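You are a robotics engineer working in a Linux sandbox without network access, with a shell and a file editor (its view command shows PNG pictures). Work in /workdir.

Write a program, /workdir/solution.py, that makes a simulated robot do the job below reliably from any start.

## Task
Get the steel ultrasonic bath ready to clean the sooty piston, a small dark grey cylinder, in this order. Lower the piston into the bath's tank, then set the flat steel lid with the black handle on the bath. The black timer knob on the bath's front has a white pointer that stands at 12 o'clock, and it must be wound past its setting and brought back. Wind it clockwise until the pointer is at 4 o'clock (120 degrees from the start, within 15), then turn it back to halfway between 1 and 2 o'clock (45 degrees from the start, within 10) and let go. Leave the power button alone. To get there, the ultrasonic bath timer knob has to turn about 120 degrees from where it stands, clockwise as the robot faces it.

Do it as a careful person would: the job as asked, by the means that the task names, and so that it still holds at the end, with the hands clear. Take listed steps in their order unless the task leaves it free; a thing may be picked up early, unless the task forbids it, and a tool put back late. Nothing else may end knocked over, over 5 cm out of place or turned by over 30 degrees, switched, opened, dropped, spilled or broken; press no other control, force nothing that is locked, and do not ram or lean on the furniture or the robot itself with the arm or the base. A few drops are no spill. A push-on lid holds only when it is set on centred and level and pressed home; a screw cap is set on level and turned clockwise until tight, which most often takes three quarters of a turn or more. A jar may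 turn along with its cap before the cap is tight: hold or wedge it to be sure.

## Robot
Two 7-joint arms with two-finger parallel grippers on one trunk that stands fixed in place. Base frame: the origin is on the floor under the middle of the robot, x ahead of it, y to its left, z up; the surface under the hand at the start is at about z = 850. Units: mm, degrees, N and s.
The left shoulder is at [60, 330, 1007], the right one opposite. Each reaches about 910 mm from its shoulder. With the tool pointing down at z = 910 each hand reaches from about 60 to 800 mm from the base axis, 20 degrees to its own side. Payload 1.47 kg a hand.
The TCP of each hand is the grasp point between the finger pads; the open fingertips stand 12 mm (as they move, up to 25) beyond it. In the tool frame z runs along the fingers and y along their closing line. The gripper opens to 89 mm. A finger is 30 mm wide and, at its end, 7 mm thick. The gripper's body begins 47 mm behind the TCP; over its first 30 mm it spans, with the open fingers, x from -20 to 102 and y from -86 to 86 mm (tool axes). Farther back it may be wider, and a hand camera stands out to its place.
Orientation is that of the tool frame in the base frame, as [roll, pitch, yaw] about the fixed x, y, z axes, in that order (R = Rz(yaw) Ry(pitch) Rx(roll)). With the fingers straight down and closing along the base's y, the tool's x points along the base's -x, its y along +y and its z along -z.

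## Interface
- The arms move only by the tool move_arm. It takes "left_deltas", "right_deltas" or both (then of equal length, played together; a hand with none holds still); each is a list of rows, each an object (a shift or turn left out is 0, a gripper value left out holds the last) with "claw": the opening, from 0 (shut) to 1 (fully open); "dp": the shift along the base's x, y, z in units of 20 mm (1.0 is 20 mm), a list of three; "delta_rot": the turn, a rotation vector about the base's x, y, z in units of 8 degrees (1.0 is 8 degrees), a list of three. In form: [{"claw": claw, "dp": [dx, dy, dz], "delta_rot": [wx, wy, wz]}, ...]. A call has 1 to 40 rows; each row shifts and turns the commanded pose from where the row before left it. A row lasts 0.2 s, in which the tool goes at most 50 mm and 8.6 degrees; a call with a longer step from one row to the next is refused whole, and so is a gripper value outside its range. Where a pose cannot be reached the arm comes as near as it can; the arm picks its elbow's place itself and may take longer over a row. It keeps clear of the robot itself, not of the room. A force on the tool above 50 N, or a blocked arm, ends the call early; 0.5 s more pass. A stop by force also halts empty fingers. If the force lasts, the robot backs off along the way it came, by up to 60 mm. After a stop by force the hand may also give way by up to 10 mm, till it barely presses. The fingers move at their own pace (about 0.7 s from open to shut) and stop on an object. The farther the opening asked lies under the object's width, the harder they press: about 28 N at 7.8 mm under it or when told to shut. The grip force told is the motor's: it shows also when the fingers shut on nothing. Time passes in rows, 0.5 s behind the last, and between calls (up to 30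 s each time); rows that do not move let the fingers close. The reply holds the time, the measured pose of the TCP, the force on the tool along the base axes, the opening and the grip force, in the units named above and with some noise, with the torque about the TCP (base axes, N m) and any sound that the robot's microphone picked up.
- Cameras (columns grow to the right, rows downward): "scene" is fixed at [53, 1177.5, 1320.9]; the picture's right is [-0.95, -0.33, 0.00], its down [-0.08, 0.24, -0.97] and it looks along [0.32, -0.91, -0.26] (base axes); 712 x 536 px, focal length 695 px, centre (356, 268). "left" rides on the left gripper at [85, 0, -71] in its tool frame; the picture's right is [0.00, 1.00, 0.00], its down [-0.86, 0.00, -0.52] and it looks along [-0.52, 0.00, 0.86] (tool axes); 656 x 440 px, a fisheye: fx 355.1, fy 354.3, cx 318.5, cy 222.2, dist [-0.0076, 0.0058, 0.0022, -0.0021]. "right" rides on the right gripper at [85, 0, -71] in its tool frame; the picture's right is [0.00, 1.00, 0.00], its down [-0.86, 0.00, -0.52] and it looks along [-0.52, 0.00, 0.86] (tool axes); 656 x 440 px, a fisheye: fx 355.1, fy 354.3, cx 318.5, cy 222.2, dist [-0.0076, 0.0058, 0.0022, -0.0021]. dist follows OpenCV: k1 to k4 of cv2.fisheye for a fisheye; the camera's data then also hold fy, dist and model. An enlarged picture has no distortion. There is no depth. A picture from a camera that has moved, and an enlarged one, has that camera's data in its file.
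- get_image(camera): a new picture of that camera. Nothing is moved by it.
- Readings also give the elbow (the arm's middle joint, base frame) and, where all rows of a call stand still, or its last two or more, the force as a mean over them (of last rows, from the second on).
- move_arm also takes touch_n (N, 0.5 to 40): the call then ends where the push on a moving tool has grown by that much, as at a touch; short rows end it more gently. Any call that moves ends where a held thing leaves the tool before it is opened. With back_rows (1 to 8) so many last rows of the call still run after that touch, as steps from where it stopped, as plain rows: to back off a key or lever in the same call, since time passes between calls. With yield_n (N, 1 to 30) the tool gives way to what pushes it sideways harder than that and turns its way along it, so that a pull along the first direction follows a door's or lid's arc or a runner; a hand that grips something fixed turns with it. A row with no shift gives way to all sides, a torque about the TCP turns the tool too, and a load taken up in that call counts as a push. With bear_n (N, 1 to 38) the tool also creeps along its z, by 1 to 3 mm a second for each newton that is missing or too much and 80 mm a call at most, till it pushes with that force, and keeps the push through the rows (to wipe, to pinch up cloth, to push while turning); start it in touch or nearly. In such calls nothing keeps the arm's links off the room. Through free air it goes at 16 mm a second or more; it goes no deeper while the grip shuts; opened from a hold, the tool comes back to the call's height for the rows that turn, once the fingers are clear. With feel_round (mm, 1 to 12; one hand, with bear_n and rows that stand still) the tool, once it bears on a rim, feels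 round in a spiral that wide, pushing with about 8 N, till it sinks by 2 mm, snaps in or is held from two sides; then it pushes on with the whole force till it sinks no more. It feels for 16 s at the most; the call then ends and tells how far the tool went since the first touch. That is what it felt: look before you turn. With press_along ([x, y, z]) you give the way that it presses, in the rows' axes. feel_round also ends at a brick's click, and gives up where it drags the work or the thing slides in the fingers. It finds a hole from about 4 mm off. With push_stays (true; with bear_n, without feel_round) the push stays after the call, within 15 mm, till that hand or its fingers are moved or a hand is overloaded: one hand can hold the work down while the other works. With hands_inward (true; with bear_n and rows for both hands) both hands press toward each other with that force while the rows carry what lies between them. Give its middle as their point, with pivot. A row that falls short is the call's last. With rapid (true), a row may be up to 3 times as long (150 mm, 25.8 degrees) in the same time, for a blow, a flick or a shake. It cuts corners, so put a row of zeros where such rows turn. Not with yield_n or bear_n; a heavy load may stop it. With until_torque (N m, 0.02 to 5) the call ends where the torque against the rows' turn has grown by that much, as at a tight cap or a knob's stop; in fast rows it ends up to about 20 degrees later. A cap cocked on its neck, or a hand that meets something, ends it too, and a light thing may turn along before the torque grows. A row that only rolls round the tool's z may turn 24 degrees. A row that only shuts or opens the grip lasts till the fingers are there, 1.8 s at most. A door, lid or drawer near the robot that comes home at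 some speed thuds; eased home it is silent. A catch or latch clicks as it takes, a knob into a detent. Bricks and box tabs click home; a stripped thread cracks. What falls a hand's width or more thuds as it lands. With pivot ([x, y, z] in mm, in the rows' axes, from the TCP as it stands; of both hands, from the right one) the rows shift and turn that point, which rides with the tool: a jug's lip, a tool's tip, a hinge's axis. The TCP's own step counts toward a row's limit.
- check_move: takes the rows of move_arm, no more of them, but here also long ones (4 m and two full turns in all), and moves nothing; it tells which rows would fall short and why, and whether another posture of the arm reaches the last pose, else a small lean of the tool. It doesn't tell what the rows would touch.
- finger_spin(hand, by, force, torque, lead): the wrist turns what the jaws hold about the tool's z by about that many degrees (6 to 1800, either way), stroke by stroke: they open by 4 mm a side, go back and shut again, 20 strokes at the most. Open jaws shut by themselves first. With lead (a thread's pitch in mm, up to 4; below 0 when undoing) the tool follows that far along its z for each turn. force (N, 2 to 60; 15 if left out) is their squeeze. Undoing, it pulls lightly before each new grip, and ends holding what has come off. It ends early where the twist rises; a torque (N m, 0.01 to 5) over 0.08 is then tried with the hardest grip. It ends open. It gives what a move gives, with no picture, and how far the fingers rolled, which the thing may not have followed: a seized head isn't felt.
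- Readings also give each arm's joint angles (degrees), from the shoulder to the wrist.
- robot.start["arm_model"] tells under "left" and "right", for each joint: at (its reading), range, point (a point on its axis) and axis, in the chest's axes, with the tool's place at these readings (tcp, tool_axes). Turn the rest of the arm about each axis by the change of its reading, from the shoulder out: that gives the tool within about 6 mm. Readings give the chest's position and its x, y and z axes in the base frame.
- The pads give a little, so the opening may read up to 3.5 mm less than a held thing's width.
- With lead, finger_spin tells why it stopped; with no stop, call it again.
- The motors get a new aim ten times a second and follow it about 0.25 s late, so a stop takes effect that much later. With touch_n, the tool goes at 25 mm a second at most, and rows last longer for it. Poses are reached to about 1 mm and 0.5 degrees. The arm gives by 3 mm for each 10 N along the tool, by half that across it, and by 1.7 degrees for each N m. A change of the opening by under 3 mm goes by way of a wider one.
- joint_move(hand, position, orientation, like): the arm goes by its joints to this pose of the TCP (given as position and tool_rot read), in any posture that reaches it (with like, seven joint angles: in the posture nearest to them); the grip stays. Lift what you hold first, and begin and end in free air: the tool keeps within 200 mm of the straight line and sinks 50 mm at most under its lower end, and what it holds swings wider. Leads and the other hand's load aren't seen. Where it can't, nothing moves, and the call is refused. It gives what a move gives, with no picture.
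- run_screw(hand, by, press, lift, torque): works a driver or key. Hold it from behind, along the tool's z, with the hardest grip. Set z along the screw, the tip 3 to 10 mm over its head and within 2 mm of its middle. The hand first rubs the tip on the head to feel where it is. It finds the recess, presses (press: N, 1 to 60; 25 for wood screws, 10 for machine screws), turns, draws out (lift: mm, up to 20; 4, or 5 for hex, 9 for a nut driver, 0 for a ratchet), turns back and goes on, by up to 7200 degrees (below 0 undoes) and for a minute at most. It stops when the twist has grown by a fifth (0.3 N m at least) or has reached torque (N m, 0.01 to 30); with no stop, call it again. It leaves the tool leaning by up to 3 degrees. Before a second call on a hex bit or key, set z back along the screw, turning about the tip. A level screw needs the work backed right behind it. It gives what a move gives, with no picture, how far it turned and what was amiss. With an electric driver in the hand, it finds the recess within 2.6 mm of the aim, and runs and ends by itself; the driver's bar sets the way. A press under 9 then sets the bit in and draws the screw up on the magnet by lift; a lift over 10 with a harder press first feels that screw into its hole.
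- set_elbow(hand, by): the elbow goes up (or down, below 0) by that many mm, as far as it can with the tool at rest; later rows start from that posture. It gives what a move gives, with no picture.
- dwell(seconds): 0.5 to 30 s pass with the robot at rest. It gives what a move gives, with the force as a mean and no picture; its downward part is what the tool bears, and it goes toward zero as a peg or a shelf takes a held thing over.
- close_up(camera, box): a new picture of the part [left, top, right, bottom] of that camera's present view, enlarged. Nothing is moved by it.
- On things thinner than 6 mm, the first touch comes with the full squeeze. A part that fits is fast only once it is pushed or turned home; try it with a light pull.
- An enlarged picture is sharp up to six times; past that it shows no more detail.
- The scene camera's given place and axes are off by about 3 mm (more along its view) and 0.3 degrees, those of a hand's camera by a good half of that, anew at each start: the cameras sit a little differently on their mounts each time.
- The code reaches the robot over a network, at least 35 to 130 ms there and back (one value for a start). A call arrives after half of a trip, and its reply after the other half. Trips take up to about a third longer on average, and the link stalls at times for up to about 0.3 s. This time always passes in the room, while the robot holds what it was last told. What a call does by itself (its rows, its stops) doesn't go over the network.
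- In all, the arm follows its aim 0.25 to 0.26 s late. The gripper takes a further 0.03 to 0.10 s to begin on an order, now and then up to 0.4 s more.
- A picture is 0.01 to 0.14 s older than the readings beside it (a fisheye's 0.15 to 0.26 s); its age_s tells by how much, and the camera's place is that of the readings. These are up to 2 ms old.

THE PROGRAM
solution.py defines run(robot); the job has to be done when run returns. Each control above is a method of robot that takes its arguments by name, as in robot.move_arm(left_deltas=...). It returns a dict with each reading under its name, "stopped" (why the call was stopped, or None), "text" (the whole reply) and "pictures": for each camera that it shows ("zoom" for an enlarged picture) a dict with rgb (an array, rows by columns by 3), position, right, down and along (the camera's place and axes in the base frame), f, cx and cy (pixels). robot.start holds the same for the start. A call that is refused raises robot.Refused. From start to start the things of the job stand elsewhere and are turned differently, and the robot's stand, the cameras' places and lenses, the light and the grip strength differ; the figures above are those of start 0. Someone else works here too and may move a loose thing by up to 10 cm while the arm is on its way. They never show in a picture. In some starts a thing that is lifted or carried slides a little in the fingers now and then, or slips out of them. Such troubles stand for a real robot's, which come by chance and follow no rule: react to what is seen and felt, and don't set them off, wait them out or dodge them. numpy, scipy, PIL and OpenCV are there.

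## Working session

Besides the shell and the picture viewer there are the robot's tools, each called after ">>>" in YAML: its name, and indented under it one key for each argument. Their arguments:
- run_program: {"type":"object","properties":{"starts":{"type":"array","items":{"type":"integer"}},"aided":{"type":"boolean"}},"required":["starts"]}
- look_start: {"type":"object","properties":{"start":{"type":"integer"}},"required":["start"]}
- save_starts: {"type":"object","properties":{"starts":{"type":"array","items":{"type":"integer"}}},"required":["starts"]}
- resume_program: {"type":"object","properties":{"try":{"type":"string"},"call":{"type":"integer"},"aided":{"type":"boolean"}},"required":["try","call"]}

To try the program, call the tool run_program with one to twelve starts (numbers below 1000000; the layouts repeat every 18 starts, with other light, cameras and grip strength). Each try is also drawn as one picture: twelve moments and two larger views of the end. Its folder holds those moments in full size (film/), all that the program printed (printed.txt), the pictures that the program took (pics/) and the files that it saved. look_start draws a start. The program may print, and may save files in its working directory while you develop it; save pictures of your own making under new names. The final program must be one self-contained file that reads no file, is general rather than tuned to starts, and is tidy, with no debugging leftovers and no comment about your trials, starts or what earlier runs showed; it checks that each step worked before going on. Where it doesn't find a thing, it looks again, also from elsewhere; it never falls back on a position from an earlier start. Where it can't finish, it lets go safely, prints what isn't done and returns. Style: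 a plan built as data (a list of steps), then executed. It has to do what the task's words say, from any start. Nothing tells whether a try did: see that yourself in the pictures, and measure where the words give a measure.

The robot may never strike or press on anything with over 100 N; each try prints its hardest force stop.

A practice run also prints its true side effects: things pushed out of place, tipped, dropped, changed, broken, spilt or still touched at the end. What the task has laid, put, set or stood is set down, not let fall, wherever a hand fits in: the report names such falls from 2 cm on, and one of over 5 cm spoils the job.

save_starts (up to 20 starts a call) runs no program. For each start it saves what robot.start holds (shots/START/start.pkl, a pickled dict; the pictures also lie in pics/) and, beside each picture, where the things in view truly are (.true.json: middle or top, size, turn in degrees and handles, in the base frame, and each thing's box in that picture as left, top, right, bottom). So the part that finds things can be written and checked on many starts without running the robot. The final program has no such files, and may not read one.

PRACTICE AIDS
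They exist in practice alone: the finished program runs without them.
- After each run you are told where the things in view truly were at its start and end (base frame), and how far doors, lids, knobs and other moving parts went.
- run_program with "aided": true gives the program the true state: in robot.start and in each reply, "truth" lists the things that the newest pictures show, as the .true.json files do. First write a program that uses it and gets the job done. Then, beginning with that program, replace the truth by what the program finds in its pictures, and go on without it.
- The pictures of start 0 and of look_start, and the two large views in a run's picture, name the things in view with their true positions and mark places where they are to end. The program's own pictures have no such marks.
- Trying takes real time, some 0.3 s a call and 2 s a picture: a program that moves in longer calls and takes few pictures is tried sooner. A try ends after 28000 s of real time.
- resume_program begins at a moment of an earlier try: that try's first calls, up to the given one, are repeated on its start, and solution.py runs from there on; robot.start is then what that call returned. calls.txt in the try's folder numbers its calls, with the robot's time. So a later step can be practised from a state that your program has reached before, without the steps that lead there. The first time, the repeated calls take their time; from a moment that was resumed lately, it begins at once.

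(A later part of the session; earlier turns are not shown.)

View /tmp/edge.png

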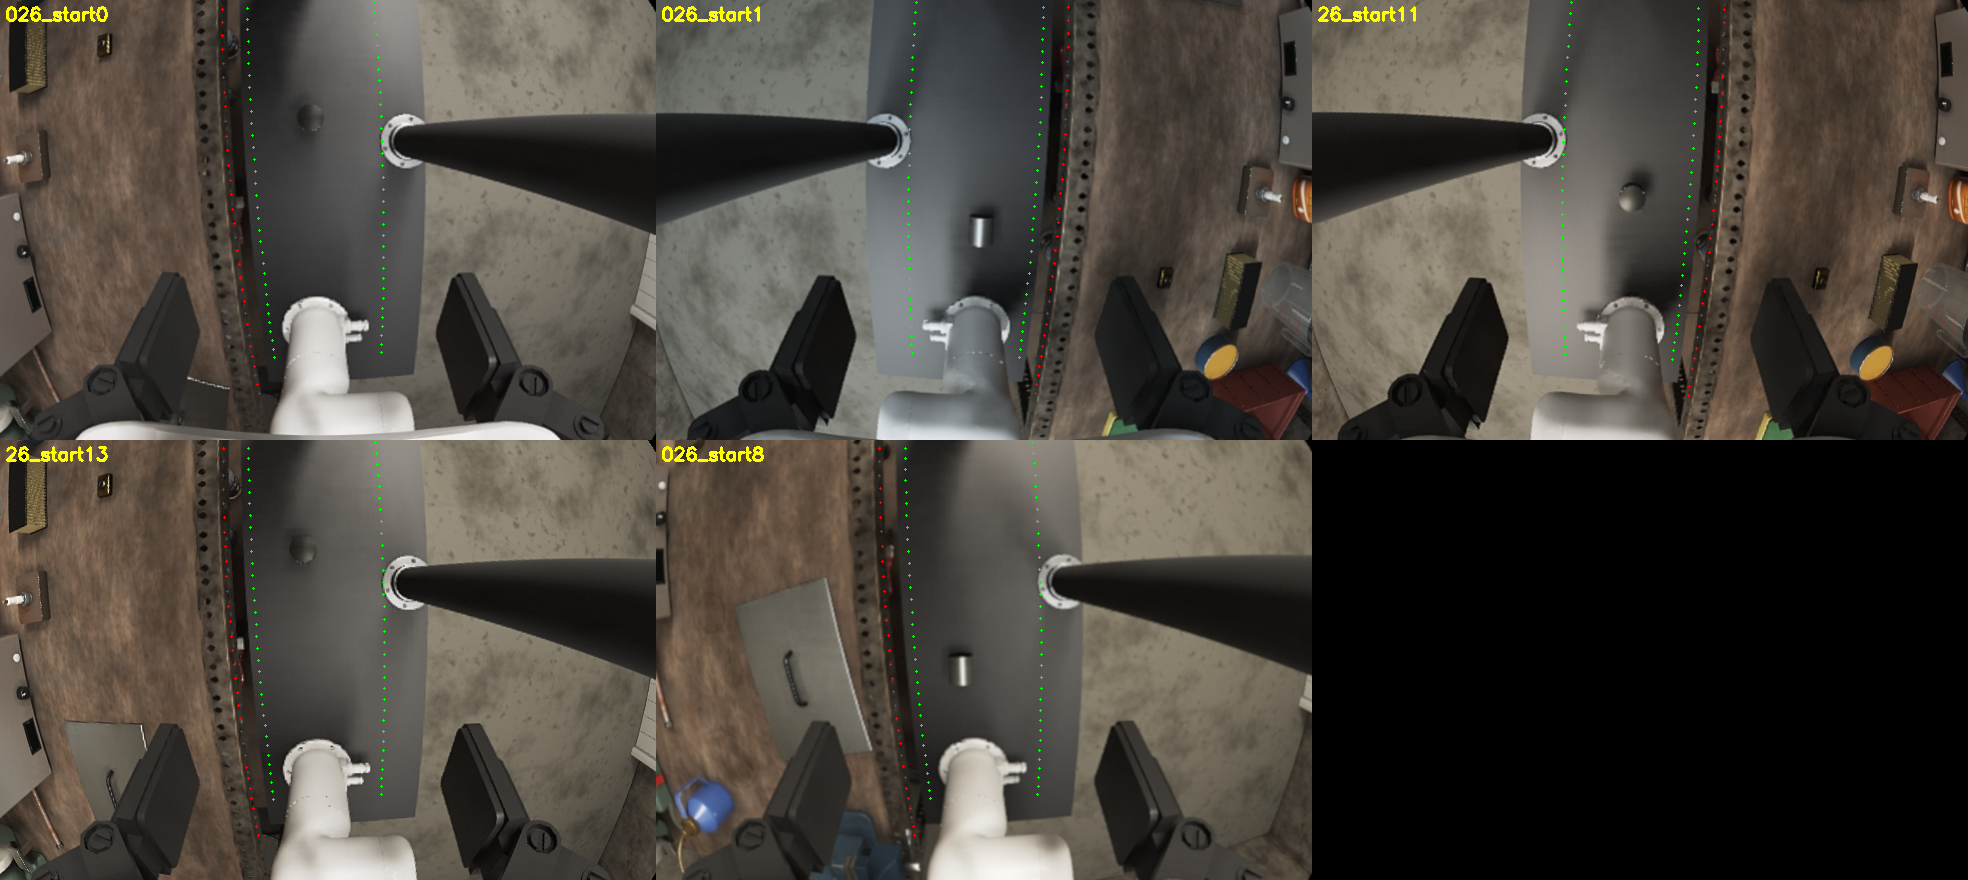

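>>> run_program:
  starts: [72009,72010,72011,72012,72013,72014,72015,72016,72017]

```text
start 72009: the program ran to its end; ended at 189 s after 95 calls; force stops 0; side effects: none; picture: runs/027_start72009/film.png
truly, at the start (base frame, mm): sooty piston middle [296.0, -49.0, 873.0], turned -128.0 degrees; bath top [700.0, 210.0, 910.0], turned -90.0 degrees; bath lid middle [437.0, 308.0, 866.0], turned 138.0 degrees; ultrasonic bath middle [700.0, 210.0, 940.0], turned -90.0 degrees; ultrasonic bath timer knob middle [603.0, 176.0, 882.0], turned to 0.0 degrees (shut 0.0, open 270.0); brass jet block middle [400.0, -130.0, 858.0], turned -90.0 degrees; degreaser bottle trigger middle [690.0, 59.0, 1030.0], turned to -0.0 degrees (shut 0.0, open 20.0)
truly, at the end (base frame, mm): bath lid middle [699.0, 206.0, 1046.0], turned 90.0 degrees; ultrasonic bath middle [699.0, 209.0, 940.0], turned -90.0 degrees; ultrasonic bath timer knob middle [603.0, 176.0, 882.0], turned to 45.1 degrees (shut 0.0, open 270.0); degreaser bottle trigger middle [690.0, 59.0, 1030.0], turned to -0.0 degrees (shut 0.0, open 20.0); ultrasonic bath power button middle [609.0, 115.0, 876.0], slid to -0.0 (shut 0.0, open 2.0); new spark plug middle [560.0, 20.0, 894.0], turned -90.0 degrees; spark plug stand middle [560.0, 20.0, 861.0], turned -90.0 degrees; degreaser bottle middle [700.0, 30.0, 962.0], turned -70.0 degrees; spare sprocket middle [400.0, -600.0, 852.0], turned -90.0 degrees; sponge middle [400.0, -450.0, 866.0]; brass jet block middle [400.0, -130.0, 858.0], turned -90.0 degrees; new air filter middle [550.0, -150.0, 877.0], turned -86.0 degrees
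truly, parts that move: ultrasonic bath timer knob turns from 0 (shut) to 270 (open) degrees: 0 at the start, 0 to 121 on the way, 45.1 at the end; degreaser bottle trigger turns from 0 (shut) to 20 (open) degrees: -0 at the start, -0 to -0 on the way, -0 at the end; ultrasonic bath power button slides from 0 (shut) to 2 (open) mm: -0 at the start, -0 to -0 on the way, -0 at the end; bottom third small-parts cabinet drawer slides from 0 (shut) to 125 (open) mm: 0 at the start, 0 to 0 on the way, 0 at the end; bottom second small-parts cabinet drawer slides from 0 (shut) to 125 (open) mm: 0 at the start, 0 to 0 on the way, 0 at the end; bottom left small-parts cabinet drawer slides from 0 (shut) to 125 (open) mm: 0 at the start, 0 to 0 on the way, 0 at the end; kitchen scale tare button slides from 0 (shut) to 2 (open) mm: -0 at the start, -0 to -0 on the way, -0 at the end
Done: the piston is in the tank, the lid is on and the timer is set.

start 72010: the program ran to its end; ended at 224 s after 116 calls; force stops 0; side effects: none; picture: runs/027_start72010/film.png
truly, at the start (base frame, mm): sooty piston middle [561.0, 161.0, 873.0], turned -23.0 degrees; bath lid middle [183.0, 607.0, 866.0], turned -20.0 degrees; ultrasonic bath middle [488.0, 714.0, 940.0], turned -45.0 degrees; ultrasonic bath timer knob middle [443.0, 622.0, 882.0], turned to 0.0 degrees (shut 0.0, open 270.0)
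truly, at the end (base frame, mm): bath lid middle [489.0, 712.0, 1046.0], turned -45.0 degrees; ultrasonic bath middle [488.0, 713.0, 940.0], turned -45.0 degrees; ultrasonic bath timer knob middle [443.0, 621.0, 882.0], turned to 42.6 degrees (shut 0.0, open 270.0); degreaser bottle trigger middle [587.0, 600.0, 1030.0], turned to -0.0 degrees (shut 0.0, open 20.0); ultrasonic bath power button middle [491.0, 583.0, 876.0], slid to -0.0 (shut 0.0, open 2.0); new spark plug middle [523.0, 481.0, 894.0], turned -45.0 degrees; spark plug stand middle [523.0, 481.0, 861.0], turned -45.0 degrees; degreaser bottle middle [615.0, 587.0, 962.0], turned -25.0 degrees; spindle nut middle [376.0, 823.0, 859.0], turned -145.0 degrees; new air filter middle [636.0, 354.0, 877.0], turned -41.0 degrees; brass jet block middle [516.0, 262.0, 858.0], turned -45.0 degrees
truly, parts that move: ultrasonic bath timer knob turns from 0 (shut) to 270 (open) degrees: 0 at the start, 0 to 119.5 on the way, 42.6 at the end; degreaser bottle trigger turns from 0 (shut) to 20 (open) degrees: -0 at the start, -0 to -0 on the way, -0 at the end; ultrasonic bath power button slides from 0 (shut) to 2 (open) mm: -0 at the start, -0 to -0 on the way, -0 at the end; bottom third small-parts cabinet drawer slides from 0 (shut) to 125 (open) mm: 0 at the start, 0 to 0 on the way, 0 at the end; bottom second small-parts cabinet drawer slides from 0 (shut) to 125 (open) mm: 0 at the start, 0 to 0 on the way, 0 at the end; bottom right small-parts cabinet drawer slides from 0 (shut) to 125 (open) mm: 0 at the start, 0 to 0 on the way, 0 at the end; kitchen scale tare button slides from 0 (shut) to 2 (open) mm: -0 at the start, -0 to -0 on the way, -0 at the end; third third small-parts cabinet drawer slides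 from 0 (shut) to 125 (open) mm: 0 at the start, 0 to 0 on the way, 0 at the end
Could not pick up the piston: it slipped out of the left hand.
Done: the piston is in the tank, the lid is on and the timer is set.

start 72011: the program ran to its end; ended at 221 s after 110 calls; force stops 0; side effects: none; picture: runs/027_start72011/film.png
truly, at the start (base frame, mm): sooty piston middle [260.0, -69.0, 873.0], turned -81.0 degrees; bath lid middle [375.0, 405.0, 866.0], turned 108.0 degrees; ultrasonic bath middle [650.0, 160.0, 940.0], turned -90.0 degrees; ultrasonic bath timer knob middle [553.0, 126.0, 882.0], turned to 0.0 degrees (shut 0.0, open 270.0); degreaser bottle trigger middle [640.0, 9.0, 1030.0], turned to -0.0 degrees (shut 0.0, open 20.0); new spark plug middle [510.0, -30.0, 894.0], turned -90.0 degrees; brass jet block middle [350.0, -180.0, 858.0], turned -90.0 degrees; new air filter middle [500.0, -200.0, 877.0], turned -86.0 degrees; spark plug stand middle [510.0, -30.0, 861.0], turned -90.0 degrees; degreaser bottle middle [650.0, -20.0, 962.0], turned -70.0 degrees; measuring jug middle [650.0, -220.0, 922.0], turned -70.0 degrees
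truly, at the end (base frame, mm): bath lid middle [651.0, 159.0, 1046.0], turned 90.0 degrees; ultrasonic bath middle [649.0, 160.0, 940.0], turned -90.0 degrees; ultrasonic bath timer knob middle [553.0, 126.0, 882.0], turned to 45.8 degrees (shut 0.0, open 270.0); degreaser bottle trigger middle [640.0, 9.0, 1030.0], turned to -0.0 degrees (shut 0.0, open 20.0); ultrasonic bath power button middle [559.0, 65.0, 876.0], slid to -0.0 (shut 0.0, open 2.0); new spark plug middle [510.0, -30.0, 894.0], turned -90.0 degrees; spark plug stand middle [510.0, -30.0, 861.0], turned -90.0 degrees; degreaser bottle middle [650.0, -20.0, 962.0], turned -70.0 degrees; spare sprocket middle [350.0, -650.0, 852.0], turned -90.0 degrees; sponge middle [350.0, -500.0, 866.0]; spindle nut middle [648.0, 316.0, 859.0], turned 170.0 degrees; new air filter middle [500.0, -200.0, 877.0], turned -86.0 degrees
truly, parts that move: ultrasonic bath timer knob turns from 0 (shut) to 270 (open) degrees: 0 at the start, 0 to 121 on the way, 45.8 at the end; degreaser bottle trigger turns from 0 (shut) to 20 (open) degrees: -0 at the start, -0 to -0 on the way, -0 at the end; ultrasonic bath power button slides from 0 (shut) to 2 (open) mm: -0 at the start, -0 to -0 on the way, -0 at the end; bottom third small-parts cabinet drawer slides from 0 (shut) to 125 (open) mm: 0 at the start, 0 to 0 on the way, 0 at the end; bottom second small-parts cabinet drawer slides from 0 (shut) to 125 (open) mm: 0 at the start, 0 to 0 on the way, 0 at the end; bottom right small-parts cabinet drawer slides from 0 (shut) to 125 (open) mm: 0 at the start, 0 to 0 on the way, 0 at the end; kitchen scale tare button slides from 0 (shut) to 2 (open) mm: -0 at the start, -0 to -0 on the way, -0 at the end; vice jaw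 slides from 0 (shut) to 80 (open) mm: 0 at the start, 0 to 0 on the way, 0 at the end
Could not pick up the lid: the lid is not under the fingers.
Done: the piston is in the tank, the lid is on and the timer is set.

start 72012: the program ran to its end; ended at 228 s after 112 calls; force stops 0; side effects: none; picture: runs/027_start72012/film.png
truly, at the start (base frame, mm): sooty piston middle [445.0, -272.0, 873.0], turned 136.0 degrees; bath lid middle [436.0, 71.0, 866.0], turned -57.0 degrees; ultrasonic bath middle [699.0, -90.0, 940.0], turned -90.0 degrees; ultrasonic bath timer knob middle [603.0, -124.0, 882.0], turned to 0.0 degrees (shut 0.0, open 270.0); degreaser bottle trigger middle [689.0, -241.0, 1030.0], turned to -0.0 degrees (shut 0.0, open 20.0); ultrasonic bath power button middle [609.0, -185.0, 876.0], slid to -0.0 (shut 0.0, open 2.0)
truly, at the end (base frame, mm): bath lid middle [702.0, -93.0, 1046.0], turned -89.0 degrees; ultrasonic bath middle [699.0, -91.0, 940.0], turned -90.0 degrees; ultrasonic bath timer knob middle [603.0, -124.0, 882.0], turned to 42.7 degrees (shut 0.0, open 270.0); degreaser bottle trigger middle [689.0, -241.0, 1030.0], turned to -0.0 degrees (shut 0.0, open 20.0); ultrasonic bath power button middle [609.0, -185.0, 876.0], slid to -0.0 (shut 0.0, open 2.0); new spark plug middle [560.0, -280.0, 894.0], turned -90.0 degrees; spark plug stand middle [560.0, -280.0, 861.0], turned -90.0 degrees; degreaser bottle middle [700.0, -270.0, 962.0], turned -70.0 degrees; sponge middle [400.0, -750.0, 866.0]; new air filter middle [550.0, -450.0, 877.0], turned -86.0 degrees; brass jet block middle [400.0, -430.0, 858.0], turned -90.0 degrees
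truly, parts that move: ultrasonic bath timer knob turns from 0 (shut) to 270 (open) degrees: 0 at the start, 0 to 119.6 on the way, 42.7 at the end; degreaser bottle trigger turns from 0 (shut) to 20 (open) degrees: -0 at the start, -0 to -0 on the way, -0 at the end; ultrasonic bath power button slides from 0 (shut) to 2 (open) mm: -0 at the start, -0 to -0 on the way, -0 at the end; vice jaw slides from 0 (shut) to 80 (open) mm: 0 at the start, 0 to 0 on the way, 0 at the end; vice screw bar turns from 0 (shut) to 200 (open) degrees: 0 at the start, 0 to 0 on the way, 0 at the end; kitchen scale tare button slides from 0 (shut) to 2 (open) mm: -0 at the start, -0 to -0 on the way, -0 at the end; bottom third small-parts cabinet drawer slides from 0 (shut) to 125 (open) mm: 0 at the start, 0 to 0 on the way, 0 at the end; bottom second small-parts cabinet drawer slides from 0 (shut) to 125 (open) mm: 0 at the start, 0 to 0 on the way, 0 at the end
Could not pick up the lid: the lid is not under the fingers.
Done: the piston is in the tank, the lid is on and the timer is set.

start 72013: the program ran to its end; ended at 192 s after 95 calls; force stops 0; side effects: none; picture: runs/027_start72013/film.png
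truly, at the start (base frame, mm): sooty piston middle [247.0, -105.0, 873.0], turned -79.0 degrees; bath lid middle [410.0, 317.0, 866.0], turned -90.0 degrees; ultrasonic bath middle [650.0, 160.0, 940.0], turned -90.0 degrees; ultrasonic bath timer knob middle [553.0, 126.0, 882.0], turned to 0.0 degrees (shut 0.0, open 270.0); degreaser bottle trigger middle [640.0, 9.0, 1030.0], turned to -0.0 degrees (shut 0.0, open 20.0); brass jet block middle [350.0, -180.0, 858.0], turned -90.0 degrees; new spark plug middle [510.0, -30.0, 894.0], turned -90.0 degrees; spark plug stand middle [510.0, -30.0, 861.0], turned -90.0 degrees; new air filter middle [500.0, -200.0, 877.0], turned -86.0 degrees; degreaser bottle middle [650.0, -20.0, 962.0], turned -70.0 degrees
truly, at the end (base frame, mm): bath lid middle [650.0, 158.0, 1046.0], turned -91.0 degrees; ultrasonic bath middle [650.0, 160.0, 940.0], turned -90.0 degrees; ultrasonic bath timer knob middle [553.0, 126.0, 882.0], turned to 43.7 degrees (shut 0.0, open 270.0); degreaser bottle trigger middle [640.0, 9.0, 1030.0], turned to -0.0 degrees (shut 0.0, open 20.0); ultrasonic bath power button middle [559.0, 65.0, 876.0], slid to -0.0 (shut 0.0, open 2.0); new spark plug middle [510.0, -30.0, 894.0], turned -90.0 degrees; spark plug stand middle [510.0, -30.0, 861.0], turned -90.0 degrees; degreaser bottle middle [650.0, -20.0, 962.0], turned -70.0 degrees; spare sprocket middle [350.0, -650.0, 852.0], turned -90.0 degrees; sponge middle [350.0, -500.0, 866.0]; brass jet block middle [350.0, -180.0, 858.0], turned -90.0 degrees; new air filter middle [500.0, -200.0, 877.0], turned -86.0 degrees
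truly, parts that move: ultrasonic bath timer knob turns from 0 (shut) to 270 (open) degrees: 0 at the start, 0 to 118.1 on the way, 43.7 at the end; degreaser bottle trigger turns from 0 (shut) to 20 (open) degrees: -0 at the start, -0 to -0 on the way, -0 at the end; ultrasonic bath power button slides from 0 (shut) to 2 (open) mm: -0 at the start, -0 to -0 on the way, -0 at the end; bottom third small-parts cabinet drawer slides from 0 (shut) to 125 (open) mm: 0 at the start, 0 to 0 on the way, 0 at the end; bottom second small-parts cabinet drawer slides from 0 (shut) to 125 (open) mm: 0 at the start, 0 to 0 on the way, 0 at the end; bottom right small-parts cabinet drawer slides from 0 (shut) to 125 (open) mm: 0 at the start, 0 to 0 on the way, 0 at the end; kitchen scale tare button slides from 0 (shut) to 2 (open) mm: -0 at the start, -0 to -0 on the way, -0 at the end; bench grinder switch turns from -7 (shut) to 7 (open) degrees: -7 at the start, -7 to -7 on the way, -7 at the end
Done: the piston is in the tank, the lid is on and the timer is set.

start 72014: the program ran to its end; ended at 286 s after 138 calls; force stops 0; side effects: none; picture: runs/027_start72014/film.png
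truly, at the start (base frame, mm): sooty piston middle [474.0, -181.0, 873.0], turned -155.0 degrees; bath lid middle [473.0, 191.0, 866.0], turned 174.0 degrees; ultrasonic bath middle [649.0, -90.0, 940.0], turned -90.0 degrees; ultrasonic bath timer knob middle [553.0, -124.0, 882.0], turned to 0.0 degrees (shut 0.0, open 270.0); degreaser bottle trigger middle [639.0, -241.0, 1030.0], turned to -0.0 degrees (shut 0.0, open 20.0); new spark plug middle [510.0, -280.0, 894.0], turned -90.0 degrees; spark plug stand middle [510.0, -280.0, 861.0], turned -90.0 degrees; brass jet block middle [350.0, -430.0, 858.0], turned -90.0 degrees; degreaser bottle middle [650.0, -270.0, 962.0], turned -70.0 degrees
truly, at the end (base frame, mm): bath lid middle [653.0, -87.0, 1046.0], turned 90.0 degrees; ultrasonic bath middle [649.0, -91.0, 940.0], turned -90.0 degrees; ultrasonic bath timer knob middle [553.0, -124.0, 882.0], turned to 45.7 degrees (shut 0.0, open 270.0); degreaser bottle trigger middle [639.0, -241.0, 1030.0], turned to -0.0 degrees (shut 0.0, open 20.0); ultrasonic bath power button middle [559.0, -185.0, 876.0], slid to -0.0 (shut 0.0, open 2.0); new spark plug middle [510.0, -280.0, 894.0], turned -90.0 degrees; spark plug stand middle [510.0, -280.0, 861.0], turned -90.0 degrees; degreaser bottle middle [650.0, -270.0, 962.0], turned -70.0 degrees; sponge middle [350.0, -750.0, 866.0]; brass jet block middle [350.0, -430.0, 858.0], turned -90.0 degrees; spindle nut middle [648.0, 66.0, 859.0], turned 170.0 degrees; new air filter middle [500.0, -450.0, 877.0], turned -86.0 degrees; spare sprocket middle [350.0, -900.0, 852.0], turned -90.0 degrees; open grease tin middle [510.0, -590.0, 868.0], turned -90.0 degrees
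truly, parts that move: ultrasonic bath timer knob turns from 0 (shut) to 270 (open) degrees: 0 at the start, 0 to 118.6 on the way, 45.7 at the end; degreaser bottle trigger turns from 0 (shut) to 20 (open) degrees: -0 at the start, -0 to -0 on the way, -0 at the end; vice jaw slides from 0 (shut) to 80 (open) mm: 0 at the start, 0 to 0 on the way, 0 at the end; vice screw bar turns from 0 (shut) to 200 (open) degrees: 0 at the start, 0 to 0 on the way, 0 at the end; ultrasonic bath power button slides from 0 (shut) to 2 (open) mm: -0 at the start, -0 to -0 on the way, -0 at the end; bottom third small-parts cabinet drawer slides from 0 (shut) to 125 (open) mm: 0 at the start, 0 to 0 on the way, 0 at the end; bottom second small-parts cabinet drawer slides from 0 (shut) to 125 (open) mm: 0 at the start, 0 to 0 on the way, 0 at the end; bottom right small-parts cabinet drawer slides from 0 (shut) to 125 (open) mm: 0 at the start, 0 to 0 on the way, 0 at the end
Could not pick up the lid: it slipped out of the right hand.
Could not pick up the lid: the lid is not under the fingers.
Done: the piston is in the tank, the lid is on and the timer is set.

start 72015: the program ran to its end; ended at 197 s after 97 calls; force stops 0; side effects: none; picture: runs/027_start72015/film.png
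truly, at the start (base frame, mm): sooty piston middle [420.0, -231.0, 873.0], turned -21.0 degrees; bath top [650.0, 60.0, 910.0], turned -90.0 degrees; bath lid middle [288.0, 234.0, 866.0], turned 79.0 degrees; ultrasonic bath middle [650.0, 60.0, 940.0], turned -90.0 degrees; ultrasonic bath timer knob middle [553.0, 26.0, 882.0], turned to 0.0 degrees (shut 0.0, open 270.0); degreaser bottle trigger middle [639.0, -91.0, 1030.0], turned to -0.0 degrees (shut 0.0, open 20.0); new spark plug middle [510.0, -130.0, 894.0], turned -90.0 degrees; brass jet block middle [350.0, -280.0, 858.0], turned -90.0 degrees; spark plug stand middle [510.0, -130.0, 861.0], turned -90.0 degrees; new air filter middle [500.0, -300.0, 877.0], turned -86.0 degrees; degreaser bottle middle [650.0, -120.0, 962.0], turned -70.0 degrees
truly, at the end (base frame, mm): bath lid middle [654.0, 57.0, 1046.0], turned -89.0 degrees; ultrasonic bath middle [649.0, 59.0, 940.0], turned -90.0 degrees; ultrasonic bath timer knob middle [553.0, 26.0, 882.0], turned to 44.1 degrees (shut 0.0, open 270.0); degreaser bottle trigger middle [639.0, -91.0, 1030.0], turned to -0.0 degrees (shut 0.0, open 20.0); ultrasonic bath power button middle [559.0, -35.0, 876.0], slid to -0.0 (shut 0.0, open 2.0); new spark plug middle [510.0, -130.0, 894.0], turned -90.0 degrees; spark plug stand middle [510.0, -130.0, 861.0], turned -90.0 degrees; sponge middle [350.0, -600.0, 866.0]; degreaser bottle middle [650.0, -120.0, 962.0], turned -70.0 degrees; spare sprocket middle [350.0, -750.0, 852.0], turned -90.0 degrees; new air filter middle [500.0, -300.0, 877.0], turned -86.0 degrees; brass jet block middle [350.0, -280.0, 858.0], turned -90.0 degrees
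truly, parts that move: ultrasonic bath timer knob turns from 0 (shut) to 270 (open) degrees: 0 at the start, 0 to 119.9 on the way, 44.1 at the end; degreaser bottle trigger turns from 0 (shut) to 20 (open) degrees: -0 at the start, -0 to -0 on the way, -0 at the end; vice jaw slides from 0 (shut) to 80 (open) mm: 0 at the start, 0 to 0 on the way, 0 at the end; vice screw bar turns from 0 (shut) to 200 (open) degrees: 0 at the start, 0 to 0 on the way, 0 at the end; kitchen scale tare button slides from 0 (shut) to 2 (open) mm: -0 at the start, -0 to -0 on the way, -0 at the end; ultrasonic bath power button slides from 0 (shut) to 2 (open) mm: -0 at the start, -0 to -0 on the way, -0 at the end; bottom third small-parts cabinet drawer slides from 0 (shut) to 125 (open) mm: 0 at the start, 0 to 0 on the way, 0 at the end; bottom right small-parts cabinet drawer slides from 0 (shut) to 125 (open) mm: 0 at the start, 0 to 0 on the way, 0 at the end
Done: the piston is in the tank, the lid is on and the timer is set.

start 72016: the program ran to its end; ended at 189 s after 95 calls; force stops 0; side effects: none; picture: runs/027_start72016/film.png
truly, at the start (base frame, mm): sooty piston middle [416.0, -58.0, 873.0], turned -92.0 degrees; bath lid middle [433.0, 278.0, 866.0], turned -88.0 degrees; ultrasonic bath middle [700.0, 210.0, 940.0], turned -90.0 degrees; ultrasonic bath timer knob middle [603.0, 176.0, 882.0], turned to 0.0 degrees (shut 0.0, open 270.0); degreaser bottle trigger middle [690.0, 59.0, 1030.0], turned to -0.0 degrees (shut 0.0, open 20.0); new spark plug middle [560.0, 20.0, 894.0], turned -90.0 degrees; new air filter middle [550.0, -150.0, 877.0], turned -86.0 degrees; brass jet block middle [400.0, -130.0, 858.0], turned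 -90.0 degrees; degreaser bottle middle [700.0, 30.0, 962.0], turned -70.0 degrees; spark plug stand middle [560.0, 20.0, 861.0], turned -90.0 degrees; measuring jug middle [700.0, -170.0, 922.0], turned -70.0 degrees; open grease tin middle [560.0, -290.0, 868.0], turned -90.0 degrees
truly, at the end (base frame, mm): bath lid middle [699.0, 209.0, 1046.0], turned -89.0 degrees; ultrasonic bath middle [699.0, 209.0, 940.0], turned -90.0 degrees; ultrasonic bath timer knob middle [603.0, 176.0, 882.0], turned to 43.7 degrees (shut 0.0, open 270.0); degreaser bottle trigger middle [690.0, 59.0, 1030.0], turned to -0.0 degrees (shut 0.0, open 20.0); ultrasonic bath power button middle [609.0, 115.0, 876.0], slid to -0.0 (shut 0.0, open 2.0); new spark plug middle [560.0, 20.0, 894.0], turned -90.0 degrees; spark plug stand middle [560.0, 20.0, 861.0], turned -90.0 degrees; degreaser bottle middle [700.0, 30.0, 962.0], turned -70.0 degrees; spare sprocket middle [400.0, -600.0, 852.0], turned -90.0 degrees; spindle nut middle [698.0, 366.0, 859.0], turned 170.0 degrees; sponge middle [400.0, -450.0, 866.0]; brass jet block middle [400.0, -130.0, 858.0], turned -90.0 degrees; new air filter middle [550.0, -150.0, 877.0], turned -86.0 degrees
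truly, parts that move: ultrasonic bath timer knob turns from 0 (shut) to 270 (open) degrees: 0 at the start, 0 to 119 on the way, 43.7 at the end; degreaser bottle trigger turns from 0 (shut) to 20 (open) degrees: -0 at the start, -0 to -0 on the way, -0 at the end; ultrasonic bath power button slides from 0 (shut) to 2 (open) mm: -0 at the start, -0 to -0 on the way, -0 at the end; kitchen scale tare button slides from 0 (shut) to 2 (open) mm: -0 at the start, -0 to -0 on the way, -0 at the end; bottom third small-parts cabinet drawer slides from 0 (shut) to 125 (open) mm: 0 at the start, 0 to 0 on the way, 0 at the end; bottom second small-parts cabinet drawer slides from 0 (shut) to 125 (open) mm: 0 at the start, 0 to 0 on the way, 0 at the end; bottom right small-parts cabinet drawer slides from 0 (shut) to 125 (open) mm: 0 at the start, 0 to 0 on the way, 0 at the end
Done: the piston is in the tank, the lid is on and the timer is set.

start 72017: the program ran to its end; ended at 183 s after 87 calls; force stops 0; side effects: none; picture: runs/027_start72017/film.png
truly, at the start (base frame, mm): sooty piston middle [417.0, -189.0, 873.0], turned -8.0 degrees; bath lid middle [479.0, 204.0, 866.0], turned -121.0 degrees; ultrasonic bath middle [750.0, -40.0, 940.0], turned -90.0 degrees; ultrasonic bath timer knob middle [653.0, -74.0, 882.0], turned to 0.0 degrees (shut 0.0, open 270.0); new spark plug middle [610.0, -230.0, 894.0], turned -90.0 degrees; degreaser bottle trigger middle [740.0, -191.0, 1030.0], turned to -0.0 degrees (shut 0.0, open 20.0); brass jet block middle [450.0, -380.0, 858.0], turned -90.0 degrees
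truly, at the end (base frame, mm): bath lid middle [746.0, -40.0, 1046.0], turned -89.0 degrees; ultrasonic bath middle [749.0, -40.0, 940.0], turned -90.0 degrees; ultrasonic bath timer knob middle [653.0, -74.0, 882.0], turned to 43.0 degrees (shut 0.0, open 270.0); degreaser bottle trigger middle [740.0, -191.0, 1030.0], turned to -0.0 degrees (shut 0.0, open 20.0); ultrasonic bath power button middle [659.0, -135.0, 876.0], slid to -0.0 (shut 0.0, open 2.0); new spark plug middle [610.0, -230.0, 894.0], turned -90.0 degrees; spark plug stand middle [610.0, -230.0, 861.0], turned -90.0 degrees; degreaser bottle middle [750.0, -220.0, 962.0], turned -70.0 degrees; spindle nut middle [748.0, 116.0, 859.0], turned 170.0 degrees; sponge middle [450.0, -700.0, 866.0]; brass jet block middle [450.0, -380.0, 858.0], turned -90.0 degrees; new air filter middle [600.0, -400.0, 877.0], turned -86.0 degrees
truly, parts that move: ultrasonic bath timer knob turns from 0 (shut) to 270 (open) degrees: 0 at the start, 0 to 120.9 on the way, 43 at the end; degreaser bottle trigger turns from 0 (shut) to 20 (open) degrees: -0 at the start, -0 to -0 on the way, -0 at the end; vice jaw slides from 0 (shut) to 80 (open) mm: 0 at the start, 0 to 0 on the way, 0 at the end; vice screw bar turns from 0 (shut) to 200 (open) degrees: 0 at the start, 0 to 0 on the way, 0 at the end; ultrasonic bath power button slides from 0 (shut) to 2 (open) mm: -0 at the start, -0 to -0 on the way, -0 at the end; bottom third small-parts cabinet drawer slides from 0 (shut) to 125 (open) mm: 0 at the start, 0 to 0 on the way, 0 at the end; bottom second small-parts cabinet drawer slides from 0 (shut) to 125 (open) mm: 0 at the start, 0 to 0 on the way, 0 at the end; bottom right small-parts cabinet drawer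 slides from 0 (shut) to 125 (open) mm: 0 at the start, 0 to 0 on the way, 0 at the end
Done: the piston is in the tank, the lid is on and the timer is set.
```

```bash
cd /workdir && cat dev/t_tank.py dev/t_pics.py; python dev/t_tank.py '027_start*'; ls runs/027_start72011/pics runs/027_start72012/pics runs/027_start72014/pics | grep png
```

```text
import glob, json, sys, numpy as np, cv2
from PIL import Image
runs = sorted(sum([glob.glob(f"/workdir/runs/{p}") for p in sys.argv[1:]], []))
tiles=[]
for r in runs:
    items=[]
    for j in sorted(glob.glob(r+'/pics/*.json')):
        if j.endswith('.true.json') or '/000_' in j: continue
        d=json.load(open(j)); items.append((j,d))
    # the two views taken from the same place just over the rim (before and after lowering)
    pick=None
    for (a,da),(b,db) in zip(items,items[1:]):
        pa,pb=np.array(da['position']),np.array(db['position'])
        if np.linalg.norm(pa-pb)<14 and 1090<pb[2]<1230 and db['along'][2]<-0.8: pick=b
    if pick is None:
        im=np.zeros((220,328,3),np.uint8)
    else:
        im=np.array(Image.open(pick[:-5]+'.png').convert('RGB'))
        im=cv2.resize(im[0:330,80:572],(328,220),interpolation=cv2.INTER_AREA)
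        im=(255*(im/255.)**0.7).astype(np.uint8)
    cv2.putText(im,r.split('start')[-1],(4,16),0,0.55,(255,255,0),2)
    tiles.append(im)
while len(tiles)%4: tiles.append(np.zeros_like(tiles[0]))
Image.fromarray(np.vstack([np.hstack(tiles[i:i+4]) for i in range(0,len(tiles),4)])).save('/tmp/tank.png')
import glob, json, sys, numpy as np, cv2
from PIL import Image
tiles=[]
for spec in sys.argv[1:]:
    r,a,b=spec.split(':')
    items=[j for j in sorted(glob.glob(f'/workdir/runs/{r}/pics/*.png')) if '/000_' not in j][int(a):int(b)]
    for j in items:
        im=cv2.resize(np.array(Image.open(j).convert('RGB')),(328,220),interpolation=cv2.INTER_AREA)
        im=(255*(im/255.)**0.75).astype(np.uint8)
        cv2.putText(im,r[-5:]+' '+j.split('/')[-1][:5],(4,16),0,0.5,(255,255,0),2); tiles.append(im)
while len(tiles)%4: tiles.append(np.zeros_like(tiles[0]))
Image.fromarray(np.vstack([np.hstack(tiles[i:i+4]) for i in range(0,len(tiles),4)])).save('/tmp/p.png')
000_left.png
000_right.png
000_scene.png
008_left.png
013_left.png
019_left.png
027_left.png
033_left.png
038_left.png
047_left.png
052_left.png
057_left.png
064_left.png
075_left.png
080_left.png
082_left.png
105_left.png
106_left.png
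123_left.png
134_left.png
000_left.png
000_right.png
000_scene.png
008_right.png
013_right.png
019_right.png
027_right.png
033_right.png
038_right.png
047_right.png
052_right.png
057_right.png
064_right.png
075_right.png
083_left.png
085_left.png
108_left.png
109_left.png
126_left.png
136_left.png
000_left.png
000_right.png
000_scene.png
008_right.png
013_right.png
019_right.png
027_right.png
033_right.png
038_right.png
054_left.png
062_right.png
067_right.png
079_left.png
086_right.png
091_right.png
097_right.png
107_right.png
114_left.png
117_left.png
139_left.png
140_left.png
156_left.png
166_left.png
```

View /tmp/tank.png

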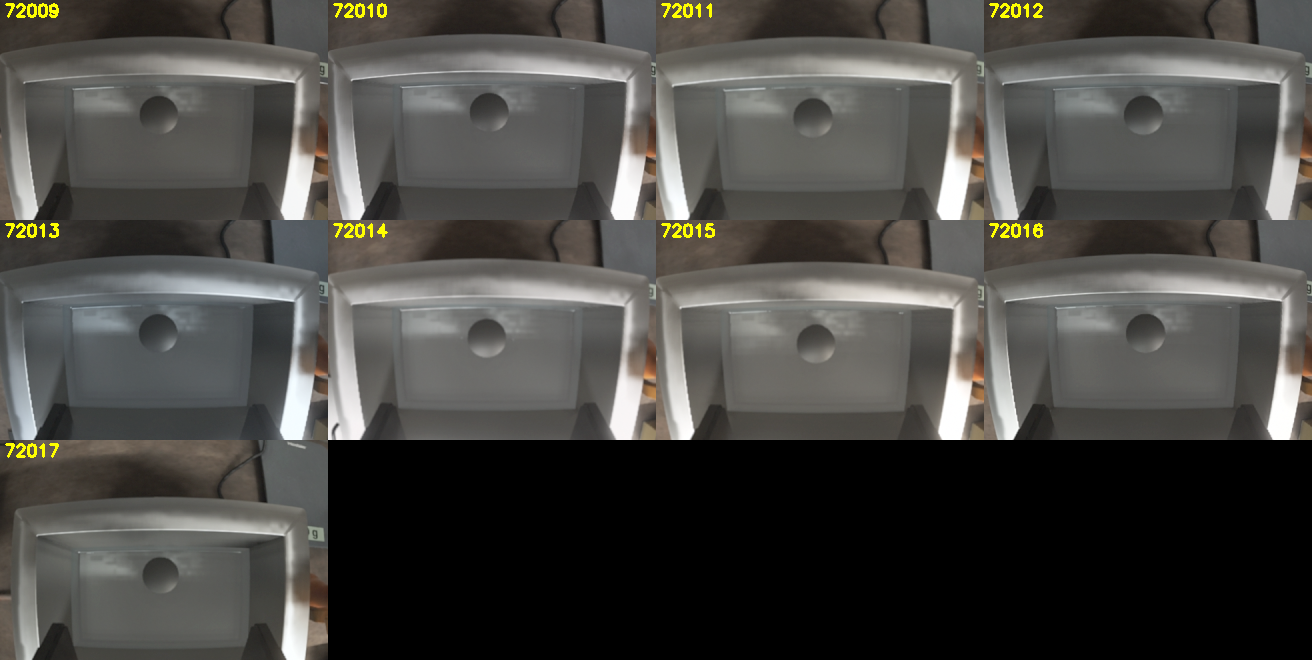

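```bash
cd /workdir && python dev/t_pics.py 027_start72011:4:8 027_start72012:4:8 027_start72014:4:12
```

```text
(no output)
```

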